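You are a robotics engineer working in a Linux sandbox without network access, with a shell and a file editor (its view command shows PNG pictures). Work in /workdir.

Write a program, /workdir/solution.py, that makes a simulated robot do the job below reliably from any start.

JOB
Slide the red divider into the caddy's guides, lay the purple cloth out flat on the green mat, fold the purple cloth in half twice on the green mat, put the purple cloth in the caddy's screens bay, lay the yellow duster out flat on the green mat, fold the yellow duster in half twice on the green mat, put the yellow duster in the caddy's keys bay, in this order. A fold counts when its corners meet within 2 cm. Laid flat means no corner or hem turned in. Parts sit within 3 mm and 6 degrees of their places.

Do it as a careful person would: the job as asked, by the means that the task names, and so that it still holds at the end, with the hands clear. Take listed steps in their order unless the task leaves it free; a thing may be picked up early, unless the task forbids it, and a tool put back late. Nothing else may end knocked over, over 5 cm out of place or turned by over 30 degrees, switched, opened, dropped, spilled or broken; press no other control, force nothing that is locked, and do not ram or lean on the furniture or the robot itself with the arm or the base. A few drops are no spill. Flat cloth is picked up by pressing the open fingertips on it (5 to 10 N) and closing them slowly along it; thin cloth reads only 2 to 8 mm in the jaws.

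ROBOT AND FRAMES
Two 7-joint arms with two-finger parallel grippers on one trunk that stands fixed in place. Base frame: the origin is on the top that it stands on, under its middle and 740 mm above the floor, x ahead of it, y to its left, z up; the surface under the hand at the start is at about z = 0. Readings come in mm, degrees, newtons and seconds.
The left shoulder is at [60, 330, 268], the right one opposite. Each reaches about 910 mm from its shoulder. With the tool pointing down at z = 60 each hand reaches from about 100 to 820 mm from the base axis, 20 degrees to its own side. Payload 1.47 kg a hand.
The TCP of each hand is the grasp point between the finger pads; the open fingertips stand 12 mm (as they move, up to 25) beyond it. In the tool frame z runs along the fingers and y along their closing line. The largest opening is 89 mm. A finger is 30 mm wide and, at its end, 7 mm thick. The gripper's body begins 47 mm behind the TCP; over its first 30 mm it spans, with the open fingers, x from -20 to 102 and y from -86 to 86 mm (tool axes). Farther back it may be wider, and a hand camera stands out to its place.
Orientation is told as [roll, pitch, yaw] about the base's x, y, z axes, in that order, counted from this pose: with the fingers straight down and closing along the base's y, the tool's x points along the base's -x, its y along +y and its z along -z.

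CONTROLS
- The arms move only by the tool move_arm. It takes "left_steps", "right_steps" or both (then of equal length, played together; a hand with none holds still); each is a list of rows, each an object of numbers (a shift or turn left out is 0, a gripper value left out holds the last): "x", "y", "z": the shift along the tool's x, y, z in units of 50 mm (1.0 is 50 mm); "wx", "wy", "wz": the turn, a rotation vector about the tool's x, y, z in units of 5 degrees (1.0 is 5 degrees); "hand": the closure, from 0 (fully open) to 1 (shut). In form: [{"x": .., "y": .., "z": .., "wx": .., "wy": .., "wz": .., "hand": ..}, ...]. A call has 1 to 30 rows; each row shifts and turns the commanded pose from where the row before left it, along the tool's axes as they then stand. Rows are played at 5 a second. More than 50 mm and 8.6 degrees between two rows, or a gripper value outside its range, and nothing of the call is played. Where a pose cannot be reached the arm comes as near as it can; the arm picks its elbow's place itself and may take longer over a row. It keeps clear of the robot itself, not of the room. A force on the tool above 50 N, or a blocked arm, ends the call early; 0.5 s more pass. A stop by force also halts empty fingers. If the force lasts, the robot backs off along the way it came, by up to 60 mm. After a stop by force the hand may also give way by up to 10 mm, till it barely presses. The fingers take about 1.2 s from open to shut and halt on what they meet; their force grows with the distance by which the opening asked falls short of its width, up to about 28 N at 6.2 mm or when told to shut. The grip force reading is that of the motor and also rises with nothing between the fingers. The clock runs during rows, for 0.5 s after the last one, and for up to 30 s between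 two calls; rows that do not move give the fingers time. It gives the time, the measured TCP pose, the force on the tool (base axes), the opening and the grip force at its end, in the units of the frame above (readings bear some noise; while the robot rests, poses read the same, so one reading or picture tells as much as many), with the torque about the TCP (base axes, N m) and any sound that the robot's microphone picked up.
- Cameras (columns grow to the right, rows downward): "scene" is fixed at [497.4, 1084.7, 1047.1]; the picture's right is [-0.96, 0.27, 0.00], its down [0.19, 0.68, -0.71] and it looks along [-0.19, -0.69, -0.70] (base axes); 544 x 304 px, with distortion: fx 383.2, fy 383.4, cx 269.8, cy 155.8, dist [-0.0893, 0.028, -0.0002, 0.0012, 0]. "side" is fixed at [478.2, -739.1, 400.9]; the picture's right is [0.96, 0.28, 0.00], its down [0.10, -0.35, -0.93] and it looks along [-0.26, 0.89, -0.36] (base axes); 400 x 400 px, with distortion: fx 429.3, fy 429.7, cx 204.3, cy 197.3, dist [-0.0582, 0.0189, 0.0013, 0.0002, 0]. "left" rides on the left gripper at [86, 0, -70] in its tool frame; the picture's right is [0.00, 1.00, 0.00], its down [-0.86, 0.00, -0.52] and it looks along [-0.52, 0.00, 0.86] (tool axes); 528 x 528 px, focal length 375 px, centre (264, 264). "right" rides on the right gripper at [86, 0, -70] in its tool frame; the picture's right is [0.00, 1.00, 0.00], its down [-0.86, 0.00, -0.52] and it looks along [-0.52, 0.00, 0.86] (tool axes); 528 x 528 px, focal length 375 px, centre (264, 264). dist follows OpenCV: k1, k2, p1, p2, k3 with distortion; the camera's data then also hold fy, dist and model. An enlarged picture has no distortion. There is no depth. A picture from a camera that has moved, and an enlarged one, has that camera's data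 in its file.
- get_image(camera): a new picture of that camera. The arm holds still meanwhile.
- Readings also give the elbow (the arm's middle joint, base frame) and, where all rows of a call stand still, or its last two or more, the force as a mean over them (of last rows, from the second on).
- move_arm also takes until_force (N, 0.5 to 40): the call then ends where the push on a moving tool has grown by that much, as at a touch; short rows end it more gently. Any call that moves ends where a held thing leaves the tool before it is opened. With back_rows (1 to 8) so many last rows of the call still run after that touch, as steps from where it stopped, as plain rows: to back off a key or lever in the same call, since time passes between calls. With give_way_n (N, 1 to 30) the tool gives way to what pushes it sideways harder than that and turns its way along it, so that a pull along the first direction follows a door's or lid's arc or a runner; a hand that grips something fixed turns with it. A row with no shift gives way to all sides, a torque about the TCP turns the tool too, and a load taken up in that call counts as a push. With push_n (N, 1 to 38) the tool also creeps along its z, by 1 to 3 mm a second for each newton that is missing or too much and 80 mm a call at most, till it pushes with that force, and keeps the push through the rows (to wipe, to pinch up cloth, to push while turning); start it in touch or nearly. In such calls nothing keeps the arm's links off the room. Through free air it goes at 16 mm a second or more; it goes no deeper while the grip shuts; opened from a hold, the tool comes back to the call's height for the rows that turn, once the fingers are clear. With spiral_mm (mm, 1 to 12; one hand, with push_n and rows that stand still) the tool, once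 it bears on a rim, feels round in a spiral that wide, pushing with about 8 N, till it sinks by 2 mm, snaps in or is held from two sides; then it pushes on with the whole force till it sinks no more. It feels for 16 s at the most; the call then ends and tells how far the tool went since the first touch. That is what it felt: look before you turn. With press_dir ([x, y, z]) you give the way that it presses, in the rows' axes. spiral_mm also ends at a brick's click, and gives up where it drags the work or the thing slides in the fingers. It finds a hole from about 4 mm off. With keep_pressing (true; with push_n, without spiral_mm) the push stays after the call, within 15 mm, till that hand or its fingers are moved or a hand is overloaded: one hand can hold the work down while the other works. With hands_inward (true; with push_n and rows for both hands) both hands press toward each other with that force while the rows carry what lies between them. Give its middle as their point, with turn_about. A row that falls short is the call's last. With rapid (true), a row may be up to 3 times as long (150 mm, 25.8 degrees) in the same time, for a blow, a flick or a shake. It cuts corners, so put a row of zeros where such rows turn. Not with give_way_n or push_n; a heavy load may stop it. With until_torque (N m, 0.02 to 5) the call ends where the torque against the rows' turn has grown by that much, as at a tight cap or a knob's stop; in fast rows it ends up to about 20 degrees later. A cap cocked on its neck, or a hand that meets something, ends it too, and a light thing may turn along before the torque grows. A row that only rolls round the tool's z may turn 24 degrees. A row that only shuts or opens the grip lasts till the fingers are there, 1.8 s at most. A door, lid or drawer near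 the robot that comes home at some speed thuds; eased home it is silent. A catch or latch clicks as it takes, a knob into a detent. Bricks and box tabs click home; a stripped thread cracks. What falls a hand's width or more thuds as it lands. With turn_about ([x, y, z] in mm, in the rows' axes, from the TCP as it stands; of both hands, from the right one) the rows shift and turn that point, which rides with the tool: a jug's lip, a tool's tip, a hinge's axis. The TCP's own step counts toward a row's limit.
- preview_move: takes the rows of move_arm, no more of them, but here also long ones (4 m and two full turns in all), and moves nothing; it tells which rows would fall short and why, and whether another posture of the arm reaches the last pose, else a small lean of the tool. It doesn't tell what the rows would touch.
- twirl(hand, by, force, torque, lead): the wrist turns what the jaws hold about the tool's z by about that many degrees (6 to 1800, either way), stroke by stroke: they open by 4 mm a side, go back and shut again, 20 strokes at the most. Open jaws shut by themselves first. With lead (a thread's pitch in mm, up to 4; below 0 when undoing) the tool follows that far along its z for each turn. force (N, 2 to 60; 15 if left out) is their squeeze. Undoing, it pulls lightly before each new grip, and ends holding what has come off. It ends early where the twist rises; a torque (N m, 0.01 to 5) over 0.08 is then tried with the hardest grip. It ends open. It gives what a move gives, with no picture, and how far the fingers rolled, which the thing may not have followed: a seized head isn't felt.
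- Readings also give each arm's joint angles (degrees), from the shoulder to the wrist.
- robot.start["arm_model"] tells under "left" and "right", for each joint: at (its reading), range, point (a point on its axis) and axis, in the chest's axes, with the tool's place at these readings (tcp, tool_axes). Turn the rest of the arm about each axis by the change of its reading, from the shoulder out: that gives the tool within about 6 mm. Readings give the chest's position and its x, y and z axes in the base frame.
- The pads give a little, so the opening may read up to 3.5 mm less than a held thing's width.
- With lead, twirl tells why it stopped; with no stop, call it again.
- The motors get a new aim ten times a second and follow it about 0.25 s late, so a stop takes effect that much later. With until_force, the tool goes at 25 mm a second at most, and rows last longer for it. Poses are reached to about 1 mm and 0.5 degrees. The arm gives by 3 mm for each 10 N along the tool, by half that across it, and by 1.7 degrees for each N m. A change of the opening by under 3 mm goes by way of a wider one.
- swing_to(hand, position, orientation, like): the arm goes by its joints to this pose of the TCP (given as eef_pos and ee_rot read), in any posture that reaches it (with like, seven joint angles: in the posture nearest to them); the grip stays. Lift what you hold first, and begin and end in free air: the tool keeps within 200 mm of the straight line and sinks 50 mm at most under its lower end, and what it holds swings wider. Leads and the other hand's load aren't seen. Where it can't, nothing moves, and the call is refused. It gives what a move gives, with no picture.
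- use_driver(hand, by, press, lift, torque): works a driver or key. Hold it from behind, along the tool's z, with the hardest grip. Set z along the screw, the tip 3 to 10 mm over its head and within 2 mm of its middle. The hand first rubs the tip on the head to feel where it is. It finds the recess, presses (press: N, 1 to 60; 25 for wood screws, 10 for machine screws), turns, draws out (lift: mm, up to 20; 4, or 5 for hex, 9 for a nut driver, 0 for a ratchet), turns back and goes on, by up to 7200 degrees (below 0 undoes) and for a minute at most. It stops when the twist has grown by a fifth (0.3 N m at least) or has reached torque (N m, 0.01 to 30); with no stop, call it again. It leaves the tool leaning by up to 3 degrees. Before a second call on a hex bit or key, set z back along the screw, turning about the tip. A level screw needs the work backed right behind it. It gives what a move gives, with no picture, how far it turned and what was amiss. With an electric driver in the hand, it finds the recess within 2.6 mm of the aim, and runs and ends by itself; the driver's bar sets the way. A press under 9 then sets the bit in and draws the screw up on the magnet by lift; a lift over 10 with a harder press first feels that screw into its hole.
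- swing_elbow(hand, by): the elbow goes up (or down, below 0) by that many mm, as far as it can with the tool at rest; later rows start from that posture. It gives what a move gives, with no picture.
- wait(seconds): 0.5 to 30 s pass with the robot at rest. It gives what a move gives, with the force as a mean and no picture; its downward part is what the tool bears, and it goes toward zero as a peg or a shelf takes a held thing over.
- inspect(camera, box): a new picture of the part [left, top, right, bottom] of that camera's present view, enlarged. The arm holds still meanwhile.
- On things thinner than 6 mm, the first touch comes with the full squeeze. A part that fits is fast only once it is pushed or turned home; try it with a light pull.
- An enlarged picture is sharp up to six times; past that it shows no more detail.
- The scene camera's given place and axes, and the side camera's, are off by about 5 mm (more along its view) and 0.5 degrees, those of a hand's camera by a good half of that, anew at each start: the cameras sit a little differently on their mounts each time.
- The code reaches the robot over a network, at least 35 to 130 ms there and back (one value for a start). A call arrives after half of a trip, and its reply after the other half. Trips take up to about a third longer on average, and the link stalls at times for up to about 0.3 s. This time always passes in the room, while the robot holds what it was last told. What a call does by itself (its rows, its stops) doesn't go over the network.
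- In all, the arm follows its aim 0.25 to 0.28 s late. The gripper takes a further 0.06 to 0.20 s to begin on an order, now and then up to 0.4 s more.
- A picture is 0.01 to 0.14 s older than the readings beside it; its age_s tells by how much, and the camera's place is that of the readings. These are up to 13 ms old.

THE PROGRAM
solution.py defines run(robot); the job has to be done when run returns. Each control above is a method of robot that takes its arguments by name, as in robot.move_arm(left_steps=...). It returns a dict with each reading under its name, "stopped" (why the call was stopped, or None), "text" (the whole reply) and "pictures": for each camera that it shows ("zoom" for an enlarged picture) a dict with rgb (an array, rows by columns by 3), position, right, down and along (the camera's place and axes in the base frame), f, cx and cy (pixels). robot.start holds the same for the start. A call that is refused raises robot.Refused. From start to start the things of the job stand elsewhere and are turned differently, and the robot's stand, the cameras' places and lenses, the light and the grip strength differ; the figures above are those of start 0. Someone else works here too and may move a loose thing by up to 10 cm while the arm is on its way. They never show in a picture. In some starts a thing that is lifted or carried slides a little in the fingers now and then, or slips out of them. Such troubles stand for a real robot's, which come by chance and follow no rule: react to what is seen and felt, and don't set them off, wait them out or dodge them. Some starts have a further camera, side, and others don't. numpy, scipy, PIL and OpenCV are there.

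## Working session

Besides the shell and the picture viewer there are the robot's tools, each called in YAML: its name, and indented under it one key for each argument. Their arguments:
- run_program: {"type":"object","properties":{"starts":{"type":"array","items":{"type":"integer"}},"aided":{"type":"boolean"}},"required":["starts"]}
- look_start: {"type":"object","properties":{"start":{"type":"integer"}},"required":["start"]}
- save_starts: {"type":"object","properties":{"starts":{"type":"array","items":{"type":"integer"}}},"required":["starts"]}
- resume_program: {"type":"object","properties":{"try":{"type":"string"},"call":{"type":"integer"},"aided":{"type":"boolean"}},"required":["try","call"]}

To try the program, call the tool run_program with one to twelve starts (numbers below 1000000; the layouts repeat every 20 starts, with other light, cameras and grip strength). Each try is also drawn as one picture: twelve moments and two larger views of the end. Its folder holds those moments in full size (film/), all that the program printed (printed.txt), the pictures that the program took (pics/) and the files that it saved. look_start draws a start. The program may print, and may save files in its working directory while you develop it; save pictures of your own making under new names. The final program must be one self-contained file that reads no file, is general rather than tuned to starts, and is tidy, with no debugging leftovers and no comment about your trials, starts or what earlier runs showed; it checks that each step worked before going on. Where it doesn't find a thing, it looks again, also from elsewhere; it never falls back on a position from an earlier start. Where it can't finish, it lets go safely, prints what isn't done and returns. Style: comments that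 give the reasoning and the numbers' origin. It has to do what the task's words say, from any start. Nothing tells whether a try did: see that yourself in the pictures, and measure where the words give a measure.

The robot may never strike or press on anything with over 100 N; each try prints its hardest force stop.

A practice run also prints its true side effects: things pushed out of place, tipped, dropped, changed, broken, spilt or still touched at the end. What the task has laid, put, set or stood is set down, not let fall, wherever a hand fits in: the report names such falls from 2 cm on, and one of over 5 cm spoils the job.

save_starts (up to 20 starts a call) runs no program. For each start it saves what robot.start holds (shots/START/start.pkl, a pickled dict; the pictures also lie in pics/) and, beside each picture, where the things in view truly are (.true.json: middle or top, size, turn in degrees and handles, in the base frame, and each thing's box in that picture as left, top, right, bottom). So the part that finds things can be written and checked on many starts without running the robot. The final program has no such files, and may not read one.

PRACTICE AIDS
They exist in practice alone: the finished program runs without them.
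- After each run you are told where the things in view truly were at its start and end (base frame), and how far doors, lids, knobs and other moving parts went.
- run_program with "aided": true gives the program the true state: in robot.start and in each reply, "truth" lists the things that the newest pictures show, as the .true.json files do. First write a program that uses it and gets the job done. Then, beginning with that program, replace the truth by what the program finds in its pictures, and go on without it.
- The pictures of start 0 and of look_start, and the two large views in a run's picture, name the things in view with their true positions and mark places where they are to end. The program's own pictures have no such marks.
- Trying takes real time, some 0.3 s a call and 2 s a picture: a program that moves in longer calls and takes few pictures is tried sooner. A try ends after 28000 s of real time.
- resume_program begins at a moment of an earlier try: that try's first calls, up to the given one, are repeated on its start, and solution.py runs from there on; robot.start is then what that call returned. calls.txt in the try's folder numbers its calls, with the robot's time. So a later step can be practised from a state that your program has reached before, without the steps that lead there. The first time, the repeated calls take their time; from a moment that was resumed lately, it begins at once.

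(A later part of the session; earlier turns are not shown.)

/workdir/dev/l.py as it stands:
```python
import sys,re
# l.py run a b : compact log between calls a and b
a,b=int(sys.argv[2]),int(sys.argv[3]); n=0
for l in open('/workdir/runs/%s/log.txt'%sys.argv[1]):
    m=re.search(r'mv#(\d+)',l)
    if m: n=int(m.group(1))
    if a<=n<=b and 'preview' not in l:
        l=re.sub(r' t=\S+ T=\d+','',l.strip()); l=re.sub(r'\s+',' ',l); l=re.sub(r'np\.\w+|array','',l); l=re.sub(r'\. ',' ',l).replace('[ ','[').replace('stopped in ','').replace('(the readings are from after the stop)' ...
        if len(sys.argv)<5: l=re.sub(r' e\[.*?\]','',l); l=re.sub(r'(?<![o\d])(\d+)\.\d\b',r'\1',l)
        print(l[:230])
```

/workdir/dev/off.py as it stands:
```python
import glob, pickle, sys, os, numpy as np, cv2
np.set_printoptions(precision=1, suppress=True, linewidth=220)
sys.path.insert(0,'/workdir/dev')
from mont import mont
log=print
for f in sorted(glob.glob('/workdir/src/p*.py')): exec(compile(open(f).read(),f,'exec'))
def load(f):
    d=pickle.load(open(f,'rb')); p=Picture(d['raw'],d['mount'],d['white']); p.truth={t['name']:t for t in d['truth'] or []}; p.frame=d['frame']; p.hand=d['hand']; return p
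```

run_program:
  starts: [0,1,2,3,4,5,6,7,8,9,10,11]
  aided: true

```text
start 0: the program ran to its end; ended at 392 s after 156 calls; force stops 0; side effects: none; picture: runs/054_start0/film.png
truly, at the start (base frame, mm): red divider middle [303.0, -27.0, 34.0], turned -1.0 degrees; purple cloth middle [249.0, 497.0, 20.0], its own corners [[263.0, 506.0, 1.0], [242.0, 410.0, 1.0], [243.0, 420.0, 2.0], [193.0, 580.0, 1.0]], 21% lying open; green mat top [320.0, 190.0, 2.0], turned 90.0 degrees; caddy's screens bay top [240.0, -165.0, 4.0], turned -90.0 degrees; yellow duster middle [456.0, 494.0, 20.0], its own corners [[497.0, 484.0, 1.0], [463.0, 382.0, 1.0], [393.0, 466.0, 38.0], [493.0, 584.0, 1.0]], 28% lying open; caddy's keys bay top [420.0, -165.0, 4.0], turned -90.0 degrees; divider stand middle [303.0, -27.0, 11.0], turned -1.0 degrees; cleaning caddy middle [330.0, -165.0, 23.0], turned -90.0 degrees
truly, at the end (base frame, mm): red divider middle [303.0, -27.0, 34.0], turned -1.0 degrees; purple cloth middle [249.0, 497.0, 20.0], its own corners [[263.0, 506.0, 1.0], [242.0, 410.0, 1.0], [243.0, 420.0, 2.0], [193.0, 580.0, 1.0]], 21% lying open; green mat top [320.0, 190.0, 2.0], turned 90.0 degrees; caddy's screens bay top [240.0, -165.0, 4.0], turned -90.0 degrees; yellow duster middle [303.0, 289.0, 14.0], its own corners [[262.0, 312.0, 6.0], [425.0, 306.0, 15.0], [255.0, 406.0, 1.0], [242.0, 236.0, 10.0]], 44% lying open; caddy's keys bay top [420.0, -165.0, 4.0], turned -90.0 degrees; divider stand middle [303.0, -27.0, 11.0], turned -1.0 degrees; cleaning caddy middle [330.0, -165.0, 23.0], turned -90.0 degrees

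start 1: the program ran to its end; ended at 249 s after 105 calls; force stops 0; side effects: none; picture: runs/054_start1/film.png
truly, at the start (base frame, mm): red divider middle [203.0, -25.0, 34.0], turned -8.0 degrees; purple cloth middle [248.0, 497.0, 20.0], its own corners [[263.0, 506.0, 1.0], [242.0, 410.0, 1.0], [242.0, 420.0, 2.0], [193.0, 580.0, 1.0]], 21% lying open; green mat top [320.0, 190.0, 2.0], turned 90.0 degrees; caddy's screens bay top [240.0, -165.0, 4.0], turned -90.0 degrees; yellow duster middle [456.0, 494.0, 20.0], its own corners [[497.0, 484.0, 1.0], [463.0, 382.0, 1.0], [393.0, 466.0, 38.0], [493.0, 584.0, 1.0]], 28% lying open; caddy's keys bay top [420.0, -165.0, 4.0], turned -90.0 degrees; divider stand middle [203.0, -25.0, 11.0], turned -8.0 degrees; cleaning caddy middle [330.0, -165.0, 23.0], turned -90.0 degrees
truly, at the end (base frame, mm): red divider middle [203.0, -25.0, 34.0], turned -8.0 degrees; purple cloth middle [248.0, 497.0, 20.0], its own corners [[263.0, 506.0, 1.0], [242.0, 410.0, 1.0], [242.0, 420.0, 2.0], [193.0, 580.0, 1.0]], 21% lying open; green mat top [320.0, 190.0, 2.0], turned 90.0 degrees; caddy's screens bay top [240.0, -165.0, 4.0], turned -90.0 degrees; yellow duster middle [347.0, 163.0, 4.0], its own corners [[470.0, 37.0, 12.0], [225.0, 38.0, 6.0], [224.0, 295.0, 4.0], [481.0, 279.0, 5.0]], 97% lying open; caddy's keys bay top [420.0, -165.0, 4.0], turned -90.0 degrees; divider stand middle [203.0, -25.0, 11.0], turned -8.0 degrees; cleaning caddy middle [330.0, -165.0, 23.0], turned -90.0 degrees; lead plug middle [260.0, -408.0, 7.0], turned 0.0 degrees; lead plug middle [296.0, -428.0, 7.0], turned 0.0 degrees; lead plug middle [188.0, -398.0, 7.0], turned 0.0 degrees

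start 2: the program ran to its end; ended at 336 s after 139 calls; force stops 1, the hardest at 50 N; side effects: none; picture: runs/054_start2/film.png
truly, at the start (base frame, mm): red divider middle [270.0, -32.0, 34.0], turned -4.0 degrees; purple cloth middle [249.0, 497.0, 20.0], its own corners [[263.0, 506.0, 1.0], [242.0, 410.0, 1.0], [243.0, 420.0, 2.0], [193.0, 580.0, 1.0]], 21% lying open; green mat top [320.0, 190.0, 2.0], turned 90.0 degrees; caddy's screens bay top [240.0, -165.0, 4.0], turned -90.0 degrees; yellow duster middle [456.0, 494.0, 20.0], its own corners [[497.0, 484.0, 1.0], [463.0, 382.0, 1.0], [393.0, 466.0, 38.0], [493.0, 584.0, 1.0]], 28% lying open; caddy's keys bay top [420.0, -165.0, 4.0], turned -90.0 degrees; divider stand middle [270.0, -32.0, 11.0], turned -4.0 degrees; cleaning caddy middle [330.0, -165.0, 23.0], turned -90.0 degrees
truly, at the end (base frame, mm): red divider middle [270.0, -32.0, 34.0], turned -4.0 degrees; purple cloth middle [249.0, 497.0, 20.0], its own corners [[263.0, 506.0, 1.0], [242.0, 410.0, 1.0], [243.0, 420.0, 2.0], [193.0, 580.0, 1.0]], 21% lying open; green mat top [320.0, 190.0, 2.0], turned 90.0 degrees; caddy's screens bay top [240.0, -165.0, 4.0], turned -90.0 degrees; yellow duster middle [349.0, 163.0, 4.0], its own corners [[473.0, 287.0, 3.0], [231.0, 283.0, 3.0], [226.0, 35.0, 6.0], [470.0, 45.0, 8.0]], 93% lying open; caddy's keys bay top [420.0, -165.0, 4.0], turned -90.0 degrees; divider stand middle [270.0, -32.0, 11.0], turned -4.0 degrees; cleaning caddy middle [330.0, -165.0, 23.0], turned -90.0 degrees

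start 3: the program ran to its end; ended at 404 s after 164 calls; force stops 0; side effects: none; picture: runs/054_start3/film.png
truly, at the start (base frame, mm): red divider middle [307.0, -29.0, 34.0], turned 1.0 degrees; purple cloth middle [248.0, 497.0, 20.0], its own corners [[263.0, 506.0, 1.0], [242.0, 410.0, 1.0], [242.0, 420.0, 2.0], [193.0, 580.0, 1.0]], 21% lying open; green mat top [320.0, 190.0, 2.0], turned 90.0 degrees; caddy's screens bay top [240.0, -165.0, 4.0], turned -90.0 degrees; yellow duster middle [456.0, 494.0, 20.0], its own corners [[497.0, 484.0, 1.0], [463.0, 382.0, 1.0], [393.0, 466.0, 38.0], [493.0, 584.0, 1.0]], 28% lying open; caddy's keys bay top [420.0, -165.0, 4.0], turned -90.0 degrees; divider stand middle [307.0, -29.0, 11.0], turned 1.0 degrees; cleaning caddy middle [330.0, -165.0, 23.0], turned -90.0 degrees
truly, at the end (base frame, mm): red divider middle [307.0, -29.0, 34.0], turned 1.0 degrees; purple cloth middle [248.0, 497.0, 20.0], its own corners [[263.0, 506.0, 1.0], [242.0, 410.0, 1.0], [242.0, 420.0, 2.0], [193.0, 580.0, 1.0]], 21% lying open; green mat top [320.0, 190.0, 2.0], turned 90.0 degrees; caddy's screens bay top [240.0, -165.0, 4.0], turned -90.0 degrees; yellow duster middle [409.0, 176.0, 7.0], its own corners [[447.0, -3.0, 9.0], [321.0, 164.0, 18.0], [441.0, 322.0, 3.0], [358.0, 179.0, 5.0]], 44% lying open; caddy's keys bay top [420.0, -165.0, 4.0], turned -90.0 degrees; divider stand middle [307.0, -29.0, 11.0], turned 1.0 degrees; cleaning caddy middle [330.0, -165.0, 23.0], turned -90.0 degrees

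start 4: the program ran to its end; ended at 358 s after 162 calls; force stops 1, the hardest at 52 N; side effects: none; picture: runs/054_start4/film.png
truly, at the start (base frame, mm): red divider middle [227.0, -31.0, 34.0], turned 3.0 degrees; purple cloth middle [249.0, 497.0, 20.0], its own corners [[263.0, 506.0, 1.0], [242.0, 410.0, 1.0], [243.0, 420.0, 2.0], [193.0, 580.0, 1.0]], 21% lying open; green mat top [320.0, 190.0, 2.0], turned 90.0 degrees; caddy's screens bay top [240.0, -165.0, 4.0], turned -90.0 degrees; yellow duster middle [456.0, 494.0, 20.0], its own corners [[497.0, 484.0, 1.0], [463.0, 382.0, 1.0], [393.0, 466.0, 38.0], [493.0, 584.0, 1.0]], 28% lying open; caddy's keys bay top [420.0, -165.0, 4.0], turned -90.0 degrees; divider stand middle [227.0, -31.0, 11.0], turned 3.0 degrees; cleaning caddy middle [330.0, -165.0, 23.0], turned -90.0 degrees
truly, at the end (base frame, mm): red divider middle [227.0, -31.0, 34.0], turned 3.0 degrees; purple cloth middle [249.0, 497.0, 20.0], its own corners [[263.0, 506.0, 1.0], [242.0, 410.0, 1.0], [243.0, 420.0, 2.0], [193.0, 580.0, 1.0]], 21% lying open; green mat top [320.0, 190.0, 2.0], turned 90.0 degrees; caddy's screens bay top [240.0, -165.0, 4.0], turned -90.0 degrees; yellow duster middle [393.0, 254.0, 14.0], its own corners [[332.0, 274.0, 3.0], [335.0, 265.0, 3.0], [342.0, 243.0, 4.0], [341.0, 235.0, 3.0]], 23% lying open; caddy's keys bay top [420.0, -165.0, 4.0], turned -90.0 degrees; divider stand middle [227.0, -31.0, 11.0], turned 3.0 degrees

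start 5: the program ran to its end; ended at 383 s after 164 calls; force stops 0; side effects: none; picture: runs/054_start5/film.png
truly, at the start (base frame, mm): red divider middle [286.0, -30.0, 34.0], turned -1.0 degrees; purple cloth middle [248.0, 497.0, 20.0], its own corners [[263.0, 506.0, 1.0], [242.0, 410.0, 1.0], [242.0, 420.0, 2.0], [193.0, 580.0, 1.0]], 21% lying open; green mat top [320.0, 190.0, 2.0], turned 90.0 degrees; caddy's screens bay top [240.0, -165.0, 4.0], turned -90.0 degrees; yellow duster middle [456.0, 494.0, 20.0], its own corners [[497.0, 484.0, 1.0], [463.0, 382.0, 1.0], [393.0, 466.0, 38.0], [493.0, 584.0, 1.0]], 28% lying open; caddy's keys bay top [420.0, -165.0, 4.0], turned -90.0 degrees; divider stand middle [286.0, -30.0, 11.0], turned -1.0 degrees; cleaning caddy middle [330.0, -165.0, 23.0], turned -90.0 degrees
truly, at the end (base frame, mm): red divider middle [286.0, -30.0, 34.0], turned -1.0 degrees; purple cloth middle [248.0, 497.0, 20.0], its own corners [[263.0, 506.0, 1.0], [242.0, 410.0, 1.0], [242.0, 420.0, 2.0], [193.0, 580.0, 1.0]], 21% lying open; green mat top [320.0, 190.0, 2.0], turned 90.0 degrees; caddy's screens bay top [240.0, -165.0, 4.0], turned -90.0 degrees; yellow duster middle [361.0, 167.0, 5.0], its own corners [[233.0, 276.0, 8.0], [266.0, 48.0, 3.0], [496.0, 57.0, 10.0], [453.0, 271.0, 3.0]], 91% lying open; caddy's keys bay top [420.0, -165.0, 4.0], turned -90.0 degrees; divider stand middle [286.0, -30.0, 11.0], turned -1.0 degrees; cleaning caddy middle [330.0, -165.0, 23.0], turned -90.0 degrees

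start 6: the program ran to its end; ended at 253 s after 101 calls; force stops 0; side effects: none; picture: runs/054_start6/film.png
truly, at the start (base frame, mm): red divider middle [260.0, -25.0, 34.0], turned -7.0 degrees; purple cloth middle [249.0, 497.0, 20.0], its own corners [[263.0, 506.0, 1.0], [242.0, 410.0, 1.0], [243.0, 420.0, 2.0], [193.0, 580.0, 1.0]], 21% lying open; green mat top [320.0, 190.0, 2.0], turned 90.0 degrees; caddy's screens bay top [240.0, -165.0, 4.0], turned -90.0 degrees; yellow duster middle [456.0, 494.0, 20.0], its own corners [[497.0, 484.0, 1.0], [463.0, 382.0, 1.0], [393.0, 466.0, 38.0], [493.0, 584.0, 1.0]], 28% lying open; caddy's keys bay top [420.0, -165.0, 4.0], turned -90.0 degrees; divider stand middle [260.0, -25.0, 11.0], turned -7.0 degrees; cleaning caddy middle [330.0, -165.0, 23.0], turned -90.0 degrees
truly, at the end (base frame, mm): red divider middle [260.0, -25.0, 34.0], turned -7.0 degrees; purple cloth middle [249.0, 497.0, 20.0], its own corners [[263.0, 506.0, 1.0], [242.0, 410.0, 1.0], [243.0, 420.0, 2.0], [193.0, 580.0, 1.0]], 21% lying open; green mat top [320.0, 190.0, 2.0], turned 90.0 degrees; caddy's screens bay top [240.0, -165.0, 4.0], turned -90.0 degrees; yellow duster middle [350.0, 179.0, 4.0], its own corners [[231.0, 306.0, 15.0], [485.0, 295.0, 3.0], [468.0, 44.0, 12.0], [216.0, 60.0, 7.0]], 98% lying open; caddy's keys bay top [420.0, -165.0, 4.0], turned -90.0 degrees; divider stand middle [260.0, -25.0, 11.0], turned -7.0 degrees; cleaning caddy middle [330.0, -165.0, 23.0], turned -90.0 degrees

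start 7: the program ran to its end; ended at 328 s after 139 calls; force stops 0; side effects: none; picture: runs/054_start7/film.png
truly, at the start (base frame, mm): red divider middle [314.0, -27.0, 34.0], turned -2.0 degrees; purple cloth middle [248.0, 497.0, 20.0], its own corners [[263.0, 506.0, 1.0], [242.0, 410.0, 1.0], [242.0, 420.0, 2.0], [193.0, 580.0, 1.0]], 21% lying open; green mat top [320.0, 190.0, 2.0], turned 90.0 degrees; caddy's screens bay top [240.0, -165.0, 4.0], turned -90.0 degrees; yellow duster middle [456.0, 494.0, 20.0], its own corners [[497.0, 484.0, 1.0], [463.0, 382.0, 1.0], [393.0, 466.0, 38.0], [493.0, 584.0, 1.0]], 28% lying open; caddy's keys bay top [420.0, -165.0, 4.0], turned -90.0 degrees; divider stand middle [314.0, -27.0, 11.0], turned -2.0 degrees; cleaning caddy middle [330.0, -165.0, 23.0], turned -90.0 degrees
truly, at the end (base frame, mm): red divider middle [314.0, -27.0, 34.0], turned -2.0 degrees; purple cloth middle [248.0, 497.0, 20.0], its own corners [[263.0, 506.0, 1.0], [242.0, 410.0, 1.0], [242.0, 420.0, 2.0], [193.0, 580.0, 1.0]], 21% lying open; green mat top [320.0, 190.0, 2.0], turned 90.0 degrees; caddy's screens bay top [240.0, -165.0, 4.0], turned -90.0 degrees; yellow duster middle [345.0, 169.0, 4.0], its own corners [[473.0, 292.0, 7.0], [221.0, 286.0, 3.0], [219.0, 47.0, 6.0], [473.0, 42.0, 3.0]], 98% lying open; caddy's keys bay top [420.0, -165.0, 4.0], turned -90.0 degrees; divider stand middle [314.0, -27.0, 11.0], turned -2.0 degrees; cleaning caddy middle [330.0, -165.0, 23.0], turned -90.0 degrees

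start 8: the program ran to its end; ended at 365 s after 151 calls; force stops 0; side effects: none; picture: runs/054_start8/film.png
truly, at the start (base frame, mm): red divider middle [296.0, -26.0, 34.0], turned -5.0 degrees; purple cloth middle [249.0, 497.0, 20.0], its own corners [[263.0, 506.0, 1.0], [242.0, 410.0, 1.0], [243.0, 420.0, 2.0], [193.0, 580.0, 1.0]], 21% lying open; green mat top [320.0, 190.0, 2.0], turned 90.0 degrees; caddy's screens bay top [240.0, -165.0, 4.0], turned -90.0 degrees; yellow duster middle [456.0, 494.0, 20.0], its own corners [[497.0, 484.0, 1.0], [463.0, 382.0, 1.0], [393.0, 466.0, 38.0], [493.0, 584.0, 1.0]], 28% lying open; caddy's keys bay top [420.0, -165.0, 4.0], turned -90.0 degrees; divider stand middle [296.0, -26.0, 11.0], turned -5.0 degrees; cleaning caddy middle [330.0, -165.0, 23.0], turned -90.0 degrees
truly, at the end (base frame, mm): red divider middle [296.0, -26.0, 34.0], turned -5.0 degrees; purple cloth middle [239.0, -150.0, 10.0], its own corners [[166.0, -125.0, 9.0], [169.0, -105.0, 5.0], [170.0, -114.0, 22.0], [202.0, -89.0, 23.0]], 26% lying open; green mat top [320.0, 190.0, 2.0], turned 90.0 degrees; caddy's screens bay top [240.0, -165.0, 4.0], turned -90.0 degrees; yellow duster middle [456.0, 494.0, 20.0], its own corners [[497.0, 484.0, 1.0], [463.0, 382.0, 1.0], [393.0, 466.0, 38.0], [493.0, 584.0, 1.0]], 28% lying open; caddy's keys bay top [420.0, -165.0, 4.0], turned -90.0 degrees; cleaning caddy middle [330.0, -165.0, 23.0], turned -90.0 degrees; divider stand middle [296.0, -26.0, 11.0], turned -5.0 degrees; lead plug middle [188.0, -398.0, 7.0], turned 0.0 degrees; lead plug middle [260.0, -408.0, 7.0], turned 0.0 degrees; lead plug middle [224.0, -448.0, 7.0], turned 0.0 degrees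; lead plug middle [296.0, -428.0, 7.0], turned 0.0 degrees; lead plug middle [152.0, -458.0, 7.0], turned 0.0 degrees

start 9: the program ran to its end; ended at 262 s after 113 calls; force stops 0; side effects: none; picture: runs/054_start9/film.png
truly, at the start (base frame, mm): red divider middle [292.0, -31.0, 34.0], turned 5.0 degrees; purple cloth middle [249.0, 497.0, 20.0], its own corners [[263.0, 506.0, 1.0], [242.0, 410.0, 1.0], [243.0, 420.0, 2.0], [193.0, 580.0, 1.0]], 21% lying open; green mat top [320.0, 190.0, 2.0], turned 90.0 degrees; caddy's screens bay top [240.0, -165.0, 4.0], turned -90.0 degrees; yellow duster middle [456.0, 494.0, 20.0], its own corners [[497.0, 484.0, 1.0], [463.0, 382.0, 1.0], [393.0, 466.0, 38.0], [493.0, 584.0, 1.0]], 28% lying open; caddy's keys bay top [420.0, -165.0, 4.0], turned -90.0 degrees; divider stand middle [292.0, -31.0, 11.0], turned 5.0 degrees; cleaning caddy middle [330.0, -165.0, 23.0], turned -90.0 degrees
truly, at the end (base frame, mm): red divider middle [292.0, -31.0, 34.0], turned 5.0 degrees; purple cloth middle [347.0, 170.0, 4.0], its own corners [[472.0, 289.0, 12.0], [460.0, 51.0, 4.0], [226.0, 46.0, 14.0], [220.0, 291.0, 4.0]], 94% lying open; green mat top [320.0, 190.0, 2.0], turned 90.0 degrees; caddy's screens bay top [240.0, -165.0, 4.0], turned -90.0 degrees; yellow duster middle [456.0, 494.0, 20.0], its own corners [[497.0, 484.0, 1.0], [463.0, 382.0, 1.0], [393.0, 466.0, 38.0], [493.0, 584.0, 1.0]], 28% lying open; caddy's keys bay top [420.0, -165.0, 4.0], turned -90.0 degrees; cleaning caddy middle [330.0, -165.0, 23.0], turned -90.0 degrees; divider stand middle [292.0, -31.0, 11.0], turned 5.0 degrees; lead plug middle [260.0, -408.0, 7.0], turned 0.0 degrees; lead plug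 middle [296.0, -428.0, 7.0], turned 0.0 degrees; lead plug middle [188.0, -398.0, 7.0], turned 0.0 degrees

start 10: the program ran to its end; ended at 435 s after 179 calls; force stops 0; side effects: none; picture: runs/054_start10/film.png
truly, at the start (base frame, mm): red divider middle [285.0, -29.0, 34.0], turned -6.0 degrees; purple cloth middle [248.0, 497.0, 20.0], its own corners [[263.0, 506.0, 1.0], [242.0, 410.0, 1.0], [242.0, 420.0, 2.0], [193.0, 580.0, 1.0]], 21% lying open; green mat top [320.0, 190.0, 2.0], turned 90.0 degrees; caddy's screens bay top [240.0, -165.0, 4.0], turned -90.0 degrees; yellow duster middle [456.0, 494.0, 20.0], its own corners [[497.0, 484.0, 1.0], [463.0, 382.0, 1.0], [393.0, 466.0, 38.0], [493.0, 584.0, 1.0]], 28% lying open; caddy's keys bay top [420.0, -165.0, 4.0], turned -90.0 degrees; divider stand middle [285.0, -29.0, 11.0], turned -6.0 degrees; cleaning caddy middle [330.0, -165.0, 23.0], turned -90.0 degrees
truly, at the end (base frame, mm): red divider middle [285.0, -29.0, 34.0], turned -6.0 degrees; purple cloth middle [354.0, 179.0, 9.0], its own corners [[444.0, 73.0, 3.0], [238.0, 59.0, 3.0], [269.0, 276.0, 3.0], [443.0, 279.0, 20.0]], 68% lying open; green mat top [320.0, 190.0, 2.0], turned 90.0 degrees; caddy's screens bay top [240.0, -165.0, 4.0], turned -90.0 degrees; yellow duster middle [456.0, 494.0, 20.0], its own corners [[497.0, 484.0, 1.0], [463.0, 382.0, 1.0], [393.0, 466.0, 38.0], [493.0, 584.0, 1.0]], 28% lying open; caddy's keys bay top [420.0, -165.0, 4.0], turned -90.0 degrees; divider stand middle [285.0, -29.0, 11.0], turned -6.0 degrees; cleaning caddy middle [330.0, -165.0, 23.0], turned -90.0 degrees

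start 11: the program ran to its end; ended at 375 s after 159 calls; force stops 0; side effects: none; picture: runs/054_start11/film.png
truly, at the start (base frame, mm): red divider middle [230.0, -26.0, 34.0], turned -6.0 degrees; purple cloth middle [249.0, 497.0, 20.0], its own corners [[263.0, 506.0, 1.0], [242.0, 410.0, 1.0], [243.0, 420.0, 2.0], [193.0, 580.0, 1.0]], 21% lying open; green mat top [320.0, 190.0, 2.0], turned 90.0 degrees; caddy's screens bay top [240.0, -165.0, 4.0], turned -90.0 degrees; yellow duster middle [456.0, 494.0, 20.0], its own corners [[497.0, 484.0, 1.0], [463.0, 382.0, 1.0], [393.0, 466.0, 38.0], [493.0, 584.0, 1.0]], 28% lying open; divider stand middle [230.0, -26.0, 11.0], turned -6.0 degrees; cleaning caddy middle [330.0, -165.0, 23.0], turned -90.0 degrees
truly, at the end (base frame, mm): red divider middle [230.0, -26.0, 34.0], turned -6.0 degrees; purple cloth middle [242.0, -152.0, 7.0], its own corners [[185.0, -95.0, 22.0], [188.0, -93.0, 20.0], [186.0, -88.0, 8.0], [186.0, -91.0, 5.0]], 26% lying open; green mat top [320.0, 190.0, 2.0], turned 90.0 degrees; caddy's screens bay top [240.0, -165.0, 4.0], turned -90.0 degrees; yellow duster middle [456.0, 494.0, 20.0], its own corners [[497.0, 484.0, 1.0], [463.0, 382.0, 1.0], [393.0, 466.0, 38.0], [493.0, 584.0, 1.0]], 28% lying open; caddy's keys bay top [420.0, -165.0, 4.0], turned -90.0 degrees; cleaning caddy middle [330.0, -165.0, 23.0], turned -90.0 degrees; divider stand middle [230.0, -26.0, 11.0], turned -6.0 degrees; lead plug middle [188.0, -398.0, 7.0], turned 0.0 degrees; lead plug middle [260.0, -408.0, 7.0], turned 0.0 degrees; lead plug middle [296.0, -428.0, 7.0], turned 0.0 degrees; lead plug middle [224.0, -448.0, 7.0], turned 0.0 degrees; lead plug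 middle [152.0, -458.0, 7.0], turned 0.0 degrees
```

```bash
cd /workdir; python3 dev/sum.py 054; grep -h "TAKE" runs/054_start[0-7]/log.txt | tr -d "{}'\n" | sed 's/TAKE/|/g;s/left: /l/g;s/right: /r/g' | cut -c1-900; echo; python3 dev/stages.py 0.5 9 runs/054_start{0,1,2,3,4,5,6,7}
```

```text
0 1 40 2 30 D r68 O r44 S301 part r40 S241 S252 D r68 O r108 S306 part r132 S219 S211 D r60 O r24 S309 part r52 S240 !#154 S258 EXC T1016
1 3 40 8 30 D r68 O r68 O S302 part r100 S183 S203 S195 i i i sm i i EXC T534
2 7 40 2 30 D r68 O r106 O S303 part r108 O S212 S198 D r28 r74 O S335 part r132 O S210 S215 !#120 S190 i i i EXC T782
3 1 37 8 24 D r68 O r76 S316 part r112 S213 !#61 S236 D r62 O r44 S316 part r96 x S227 S244 D r132 O r128 S335 part r32 S335 S335 EXC T1011
4 3 37 2 24 D r68 O r132 O x S312 part r60 S182 S207 S205 i i !#94 i FLAT S205 F1:10 lack21 (17) i i i F2:11 (29) !#161 ST:40 | T820
5 7 37 8 24 D r68 O r58 O !#38 x S303 part r64 O !#63 x S214 S203 D r132 O r82 O x S314 part r132 O S202 S191 S190 i i i EXC T858
6 3 43 2 36 D r68 O r130 O S305 part r28 S184 S205 sm i S204 i i i EXC T531
7 7 43 8 36 D r68 O r48 O S286 part r128 O S205 S207 D r32 r44 S335 part r132 O S222 S222 !#123 S209 i i i EXC T751
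8 0 40 2 30 D r32 r132 S335 part r132 S214 S226 S196 i i i FLAT S214 F1:31 lack16 (33) i i i F2:66 (69) ST:52 | T780
9 0 40 8 30 D r32 r28 S335 part r132 S213 S227 S170 i i i sm i i EXC T543
10 6 40 2 30 D r32 r42 S335 part r128 O !#59 x S223 S225 D r36 !#83 x r52 O !#98 x S335 part r132 O S208 S212 D r24 r88 O S312 part r68 O S186 S176 EXC T1039
11 6 37 8 24 D r32 r132 O x S335 part r132 O S217 S227 S207 i i i FLAT S212 F1:9 lack15 (26) i i i F2:15 (36) ST:17 | T815
| 22 l1.8| 26.0 r2.1| 26.0 r1.9| 22 l2.0| 26.0 r1.9| 26.0 r2.2| 22 l2.3| 26.0 r2.0| 26.0 r2.3| 22 l2.4| 22 r1.8| 26.0 r2.0| 28.0 l2.0, r4.8| 22 l2.6| 22 r2.2| 22 r2.3| 26.0 l1.8| 22 r1.6| 22 r2.0| 28.0 l1.6, r1.7| 16 l2.1| 26.0 r2.4| 26.0 r2.4| 16 l2.6| 26.0 r1.9| 26.0 r0.0| 34.0 r2.3| 16 l1.6| 26.0 r2.1| 26.0 r1.9| 16 l1.4| 16 r0.1| 24 r1.7| 26.0 r1.6| 28.0 l1.5, r1.8| 32 l2.1, r2.1| 35.0 l4.8| 23.0 r3.1| 16 l2.3| 16 r0.5| 24 r2.2| 16 r0.0| 24 r2.0| 16 l1.6| 16 r0.0| 24 r2.2| 16 r1.6| 28.0 l2.2, r9.1| 36.0 r1.7| 28 l2.1| 28 r2.2| 26.0 r2.3| 28.0 l2.7, r2.4| 28 l1.8| 28 r2.2| 28 r1.6| 26.0 l1.6| 26.0 r1.5| 28 r1.9| 28.0 l1.8, r2.0
```

View /workdir/tmp/m.png

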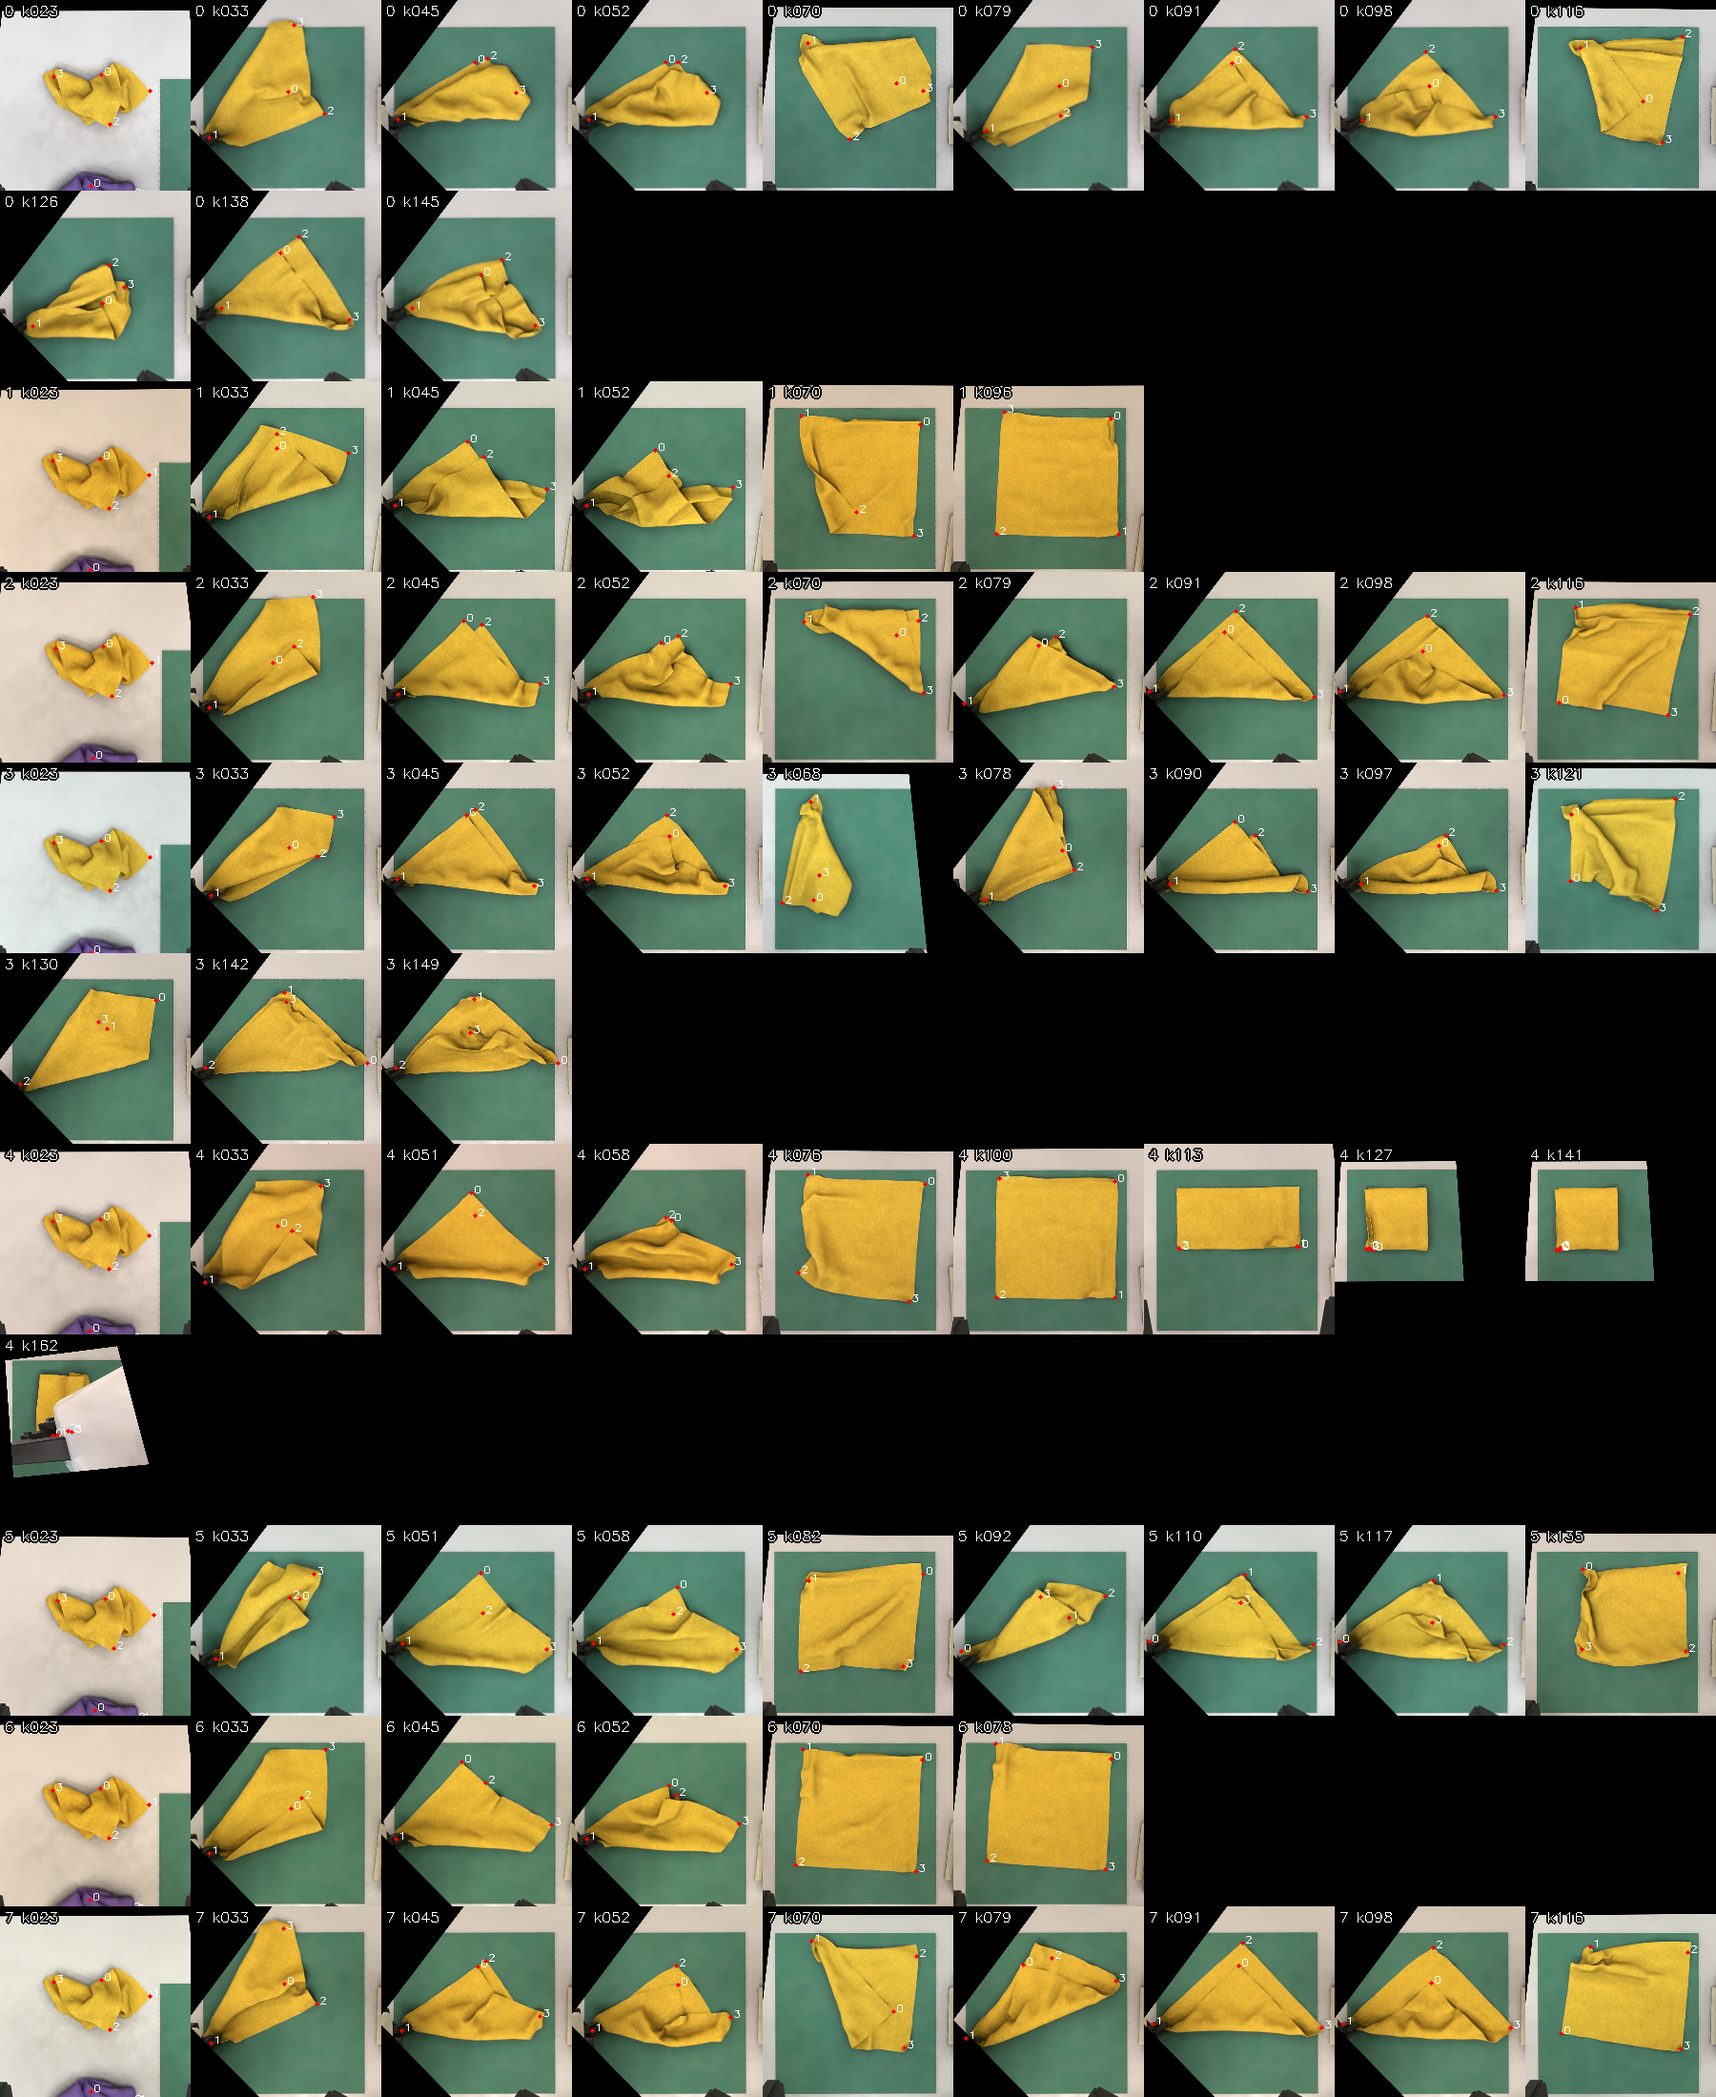

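```bash
cd /workdir && python3 dev/l.py 054_start4 146 162 | cut -c1-330; python3 dev/stages.py 0.6 8 runs/054_start{8,9,11}:1:9
```

```text
mv#146 3 r [391 211 29 -179 -0 -2] F[0 -6 8] o3.6 {'push_n': 6}
mv#147 3 r [387 215 36 -179 -0 -2] F[-0 -0 0] o3.1
TAKE 23 {'right': 3}
mv#148 10 r [387 292 193 -179 -0 -0] F[-0 0 0] o3.1
mv#149 14 r [390 267 193 -179 0 0] F[0 -0 0] o3.1 SHORT t: 346 | left_eef_pos: [349, 523, 255] | left_ee_rot: [0, 0, -146] | left_contact_force: [-0, 0, -0] | left_ft_torque: [-0.01, 0.01, -0.04] | left_opening: 88 | left_grip_for
TRUTH k150 [[325, 295, 63], [328, 290, 55], [330, 278, 53], [333, 268, 55]] open 0.08 top 182
HANG
mv#151 30 r [391 265 193 -179 0 0] F[-0 0 0] o3.1 SHORT t: 346 | left_eef_pos: [349, 523, 255] | left_ee_rot: [0, 0, -146] | left_contact_force: [0, 0, 0] | left_ft_torque: [0, 0.02, -0.01] | left_opening: 88 | left_grip_force: 0 
mv#152 17 r [392 264 192 -179 0 0] F[-0 -1 0] o3.1 SHORT t: 347 | left_eef_pos: [349, 523, 255] | left_ee_rot: [0, 0, -146] | left_contact_force: [0, 0, -0] | left_ft_torque: [-0.01, 0.01, -0.01] | left_opening: 88 | left_grip_for
mv#153 30 r [393 262 191 -179 0 0] F[-0 0 -1] o3.1 {'until_force': 8}
mv#154 30 r [393 261 191 -179 0 1] F[1 -0 -0] o3.1 {'until_force': 8}
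mv#155 30 r [394 259 190 -179 0 1] F[-0 0 -0] o3.1 {'until_force': 8}
mv#156 9 r [396 256 189 -179 1 1] F[0 0 0] o3.1 {'until_force': 8}
mv#157 5 r [396 256 234 -179 1 1] F[0 -0 0] o15.2
mv#158 12 r [397 239 237 -179 0 1] F[0 0 -0] o89.1 SHORT t: 354 | left_eef_pos: [349, 523, 255] | left_ee_rot: [0, 0, -146] | left_contact_force: [0, 0, 0] | left_ft_torque: [-0.01, 0, 0.02] | left_opening: 88 | left_grip_force: 0
mv#160 10 r [396 237 238 -179 0 2] F[-0 0 -0] o89.1 SHORT t: 355 | left_eef_pos: [349, 523, 255] | left_ee_rot: [0, 0, -146] | left_contact_force: [0, -0, 0] | left_ft_torque: [-0.03, -0.01, 0.03] | left_opening: 88 | left_grip_fo
mv#161 9 l [326 314 307 -173 -15 1 ] F[-9 19 -7] o84.6 STOP row 7 (right hand):  52 N  (hand on the other arm); the comm SHORT t: 358 | left_eef_pos: [326, 314, 307] | left_ee_rot: [2, 14, -172] | left_contact_force: [-9, 19, -7] 
TRUTH k162 [[332, 274, 3], [335, 265, 3], [342, 243, 4], [341, 235, 3]] open 0.23 top 54
SHAPE k162 cover 0.10 corners [[341, 306], [447, 193], [508, 250], [402, 363]] sides [155 83 155 83] missing [2 6 45 54] crooked [18 36 42 46]
STOWED 385
DONE
END real 820
```

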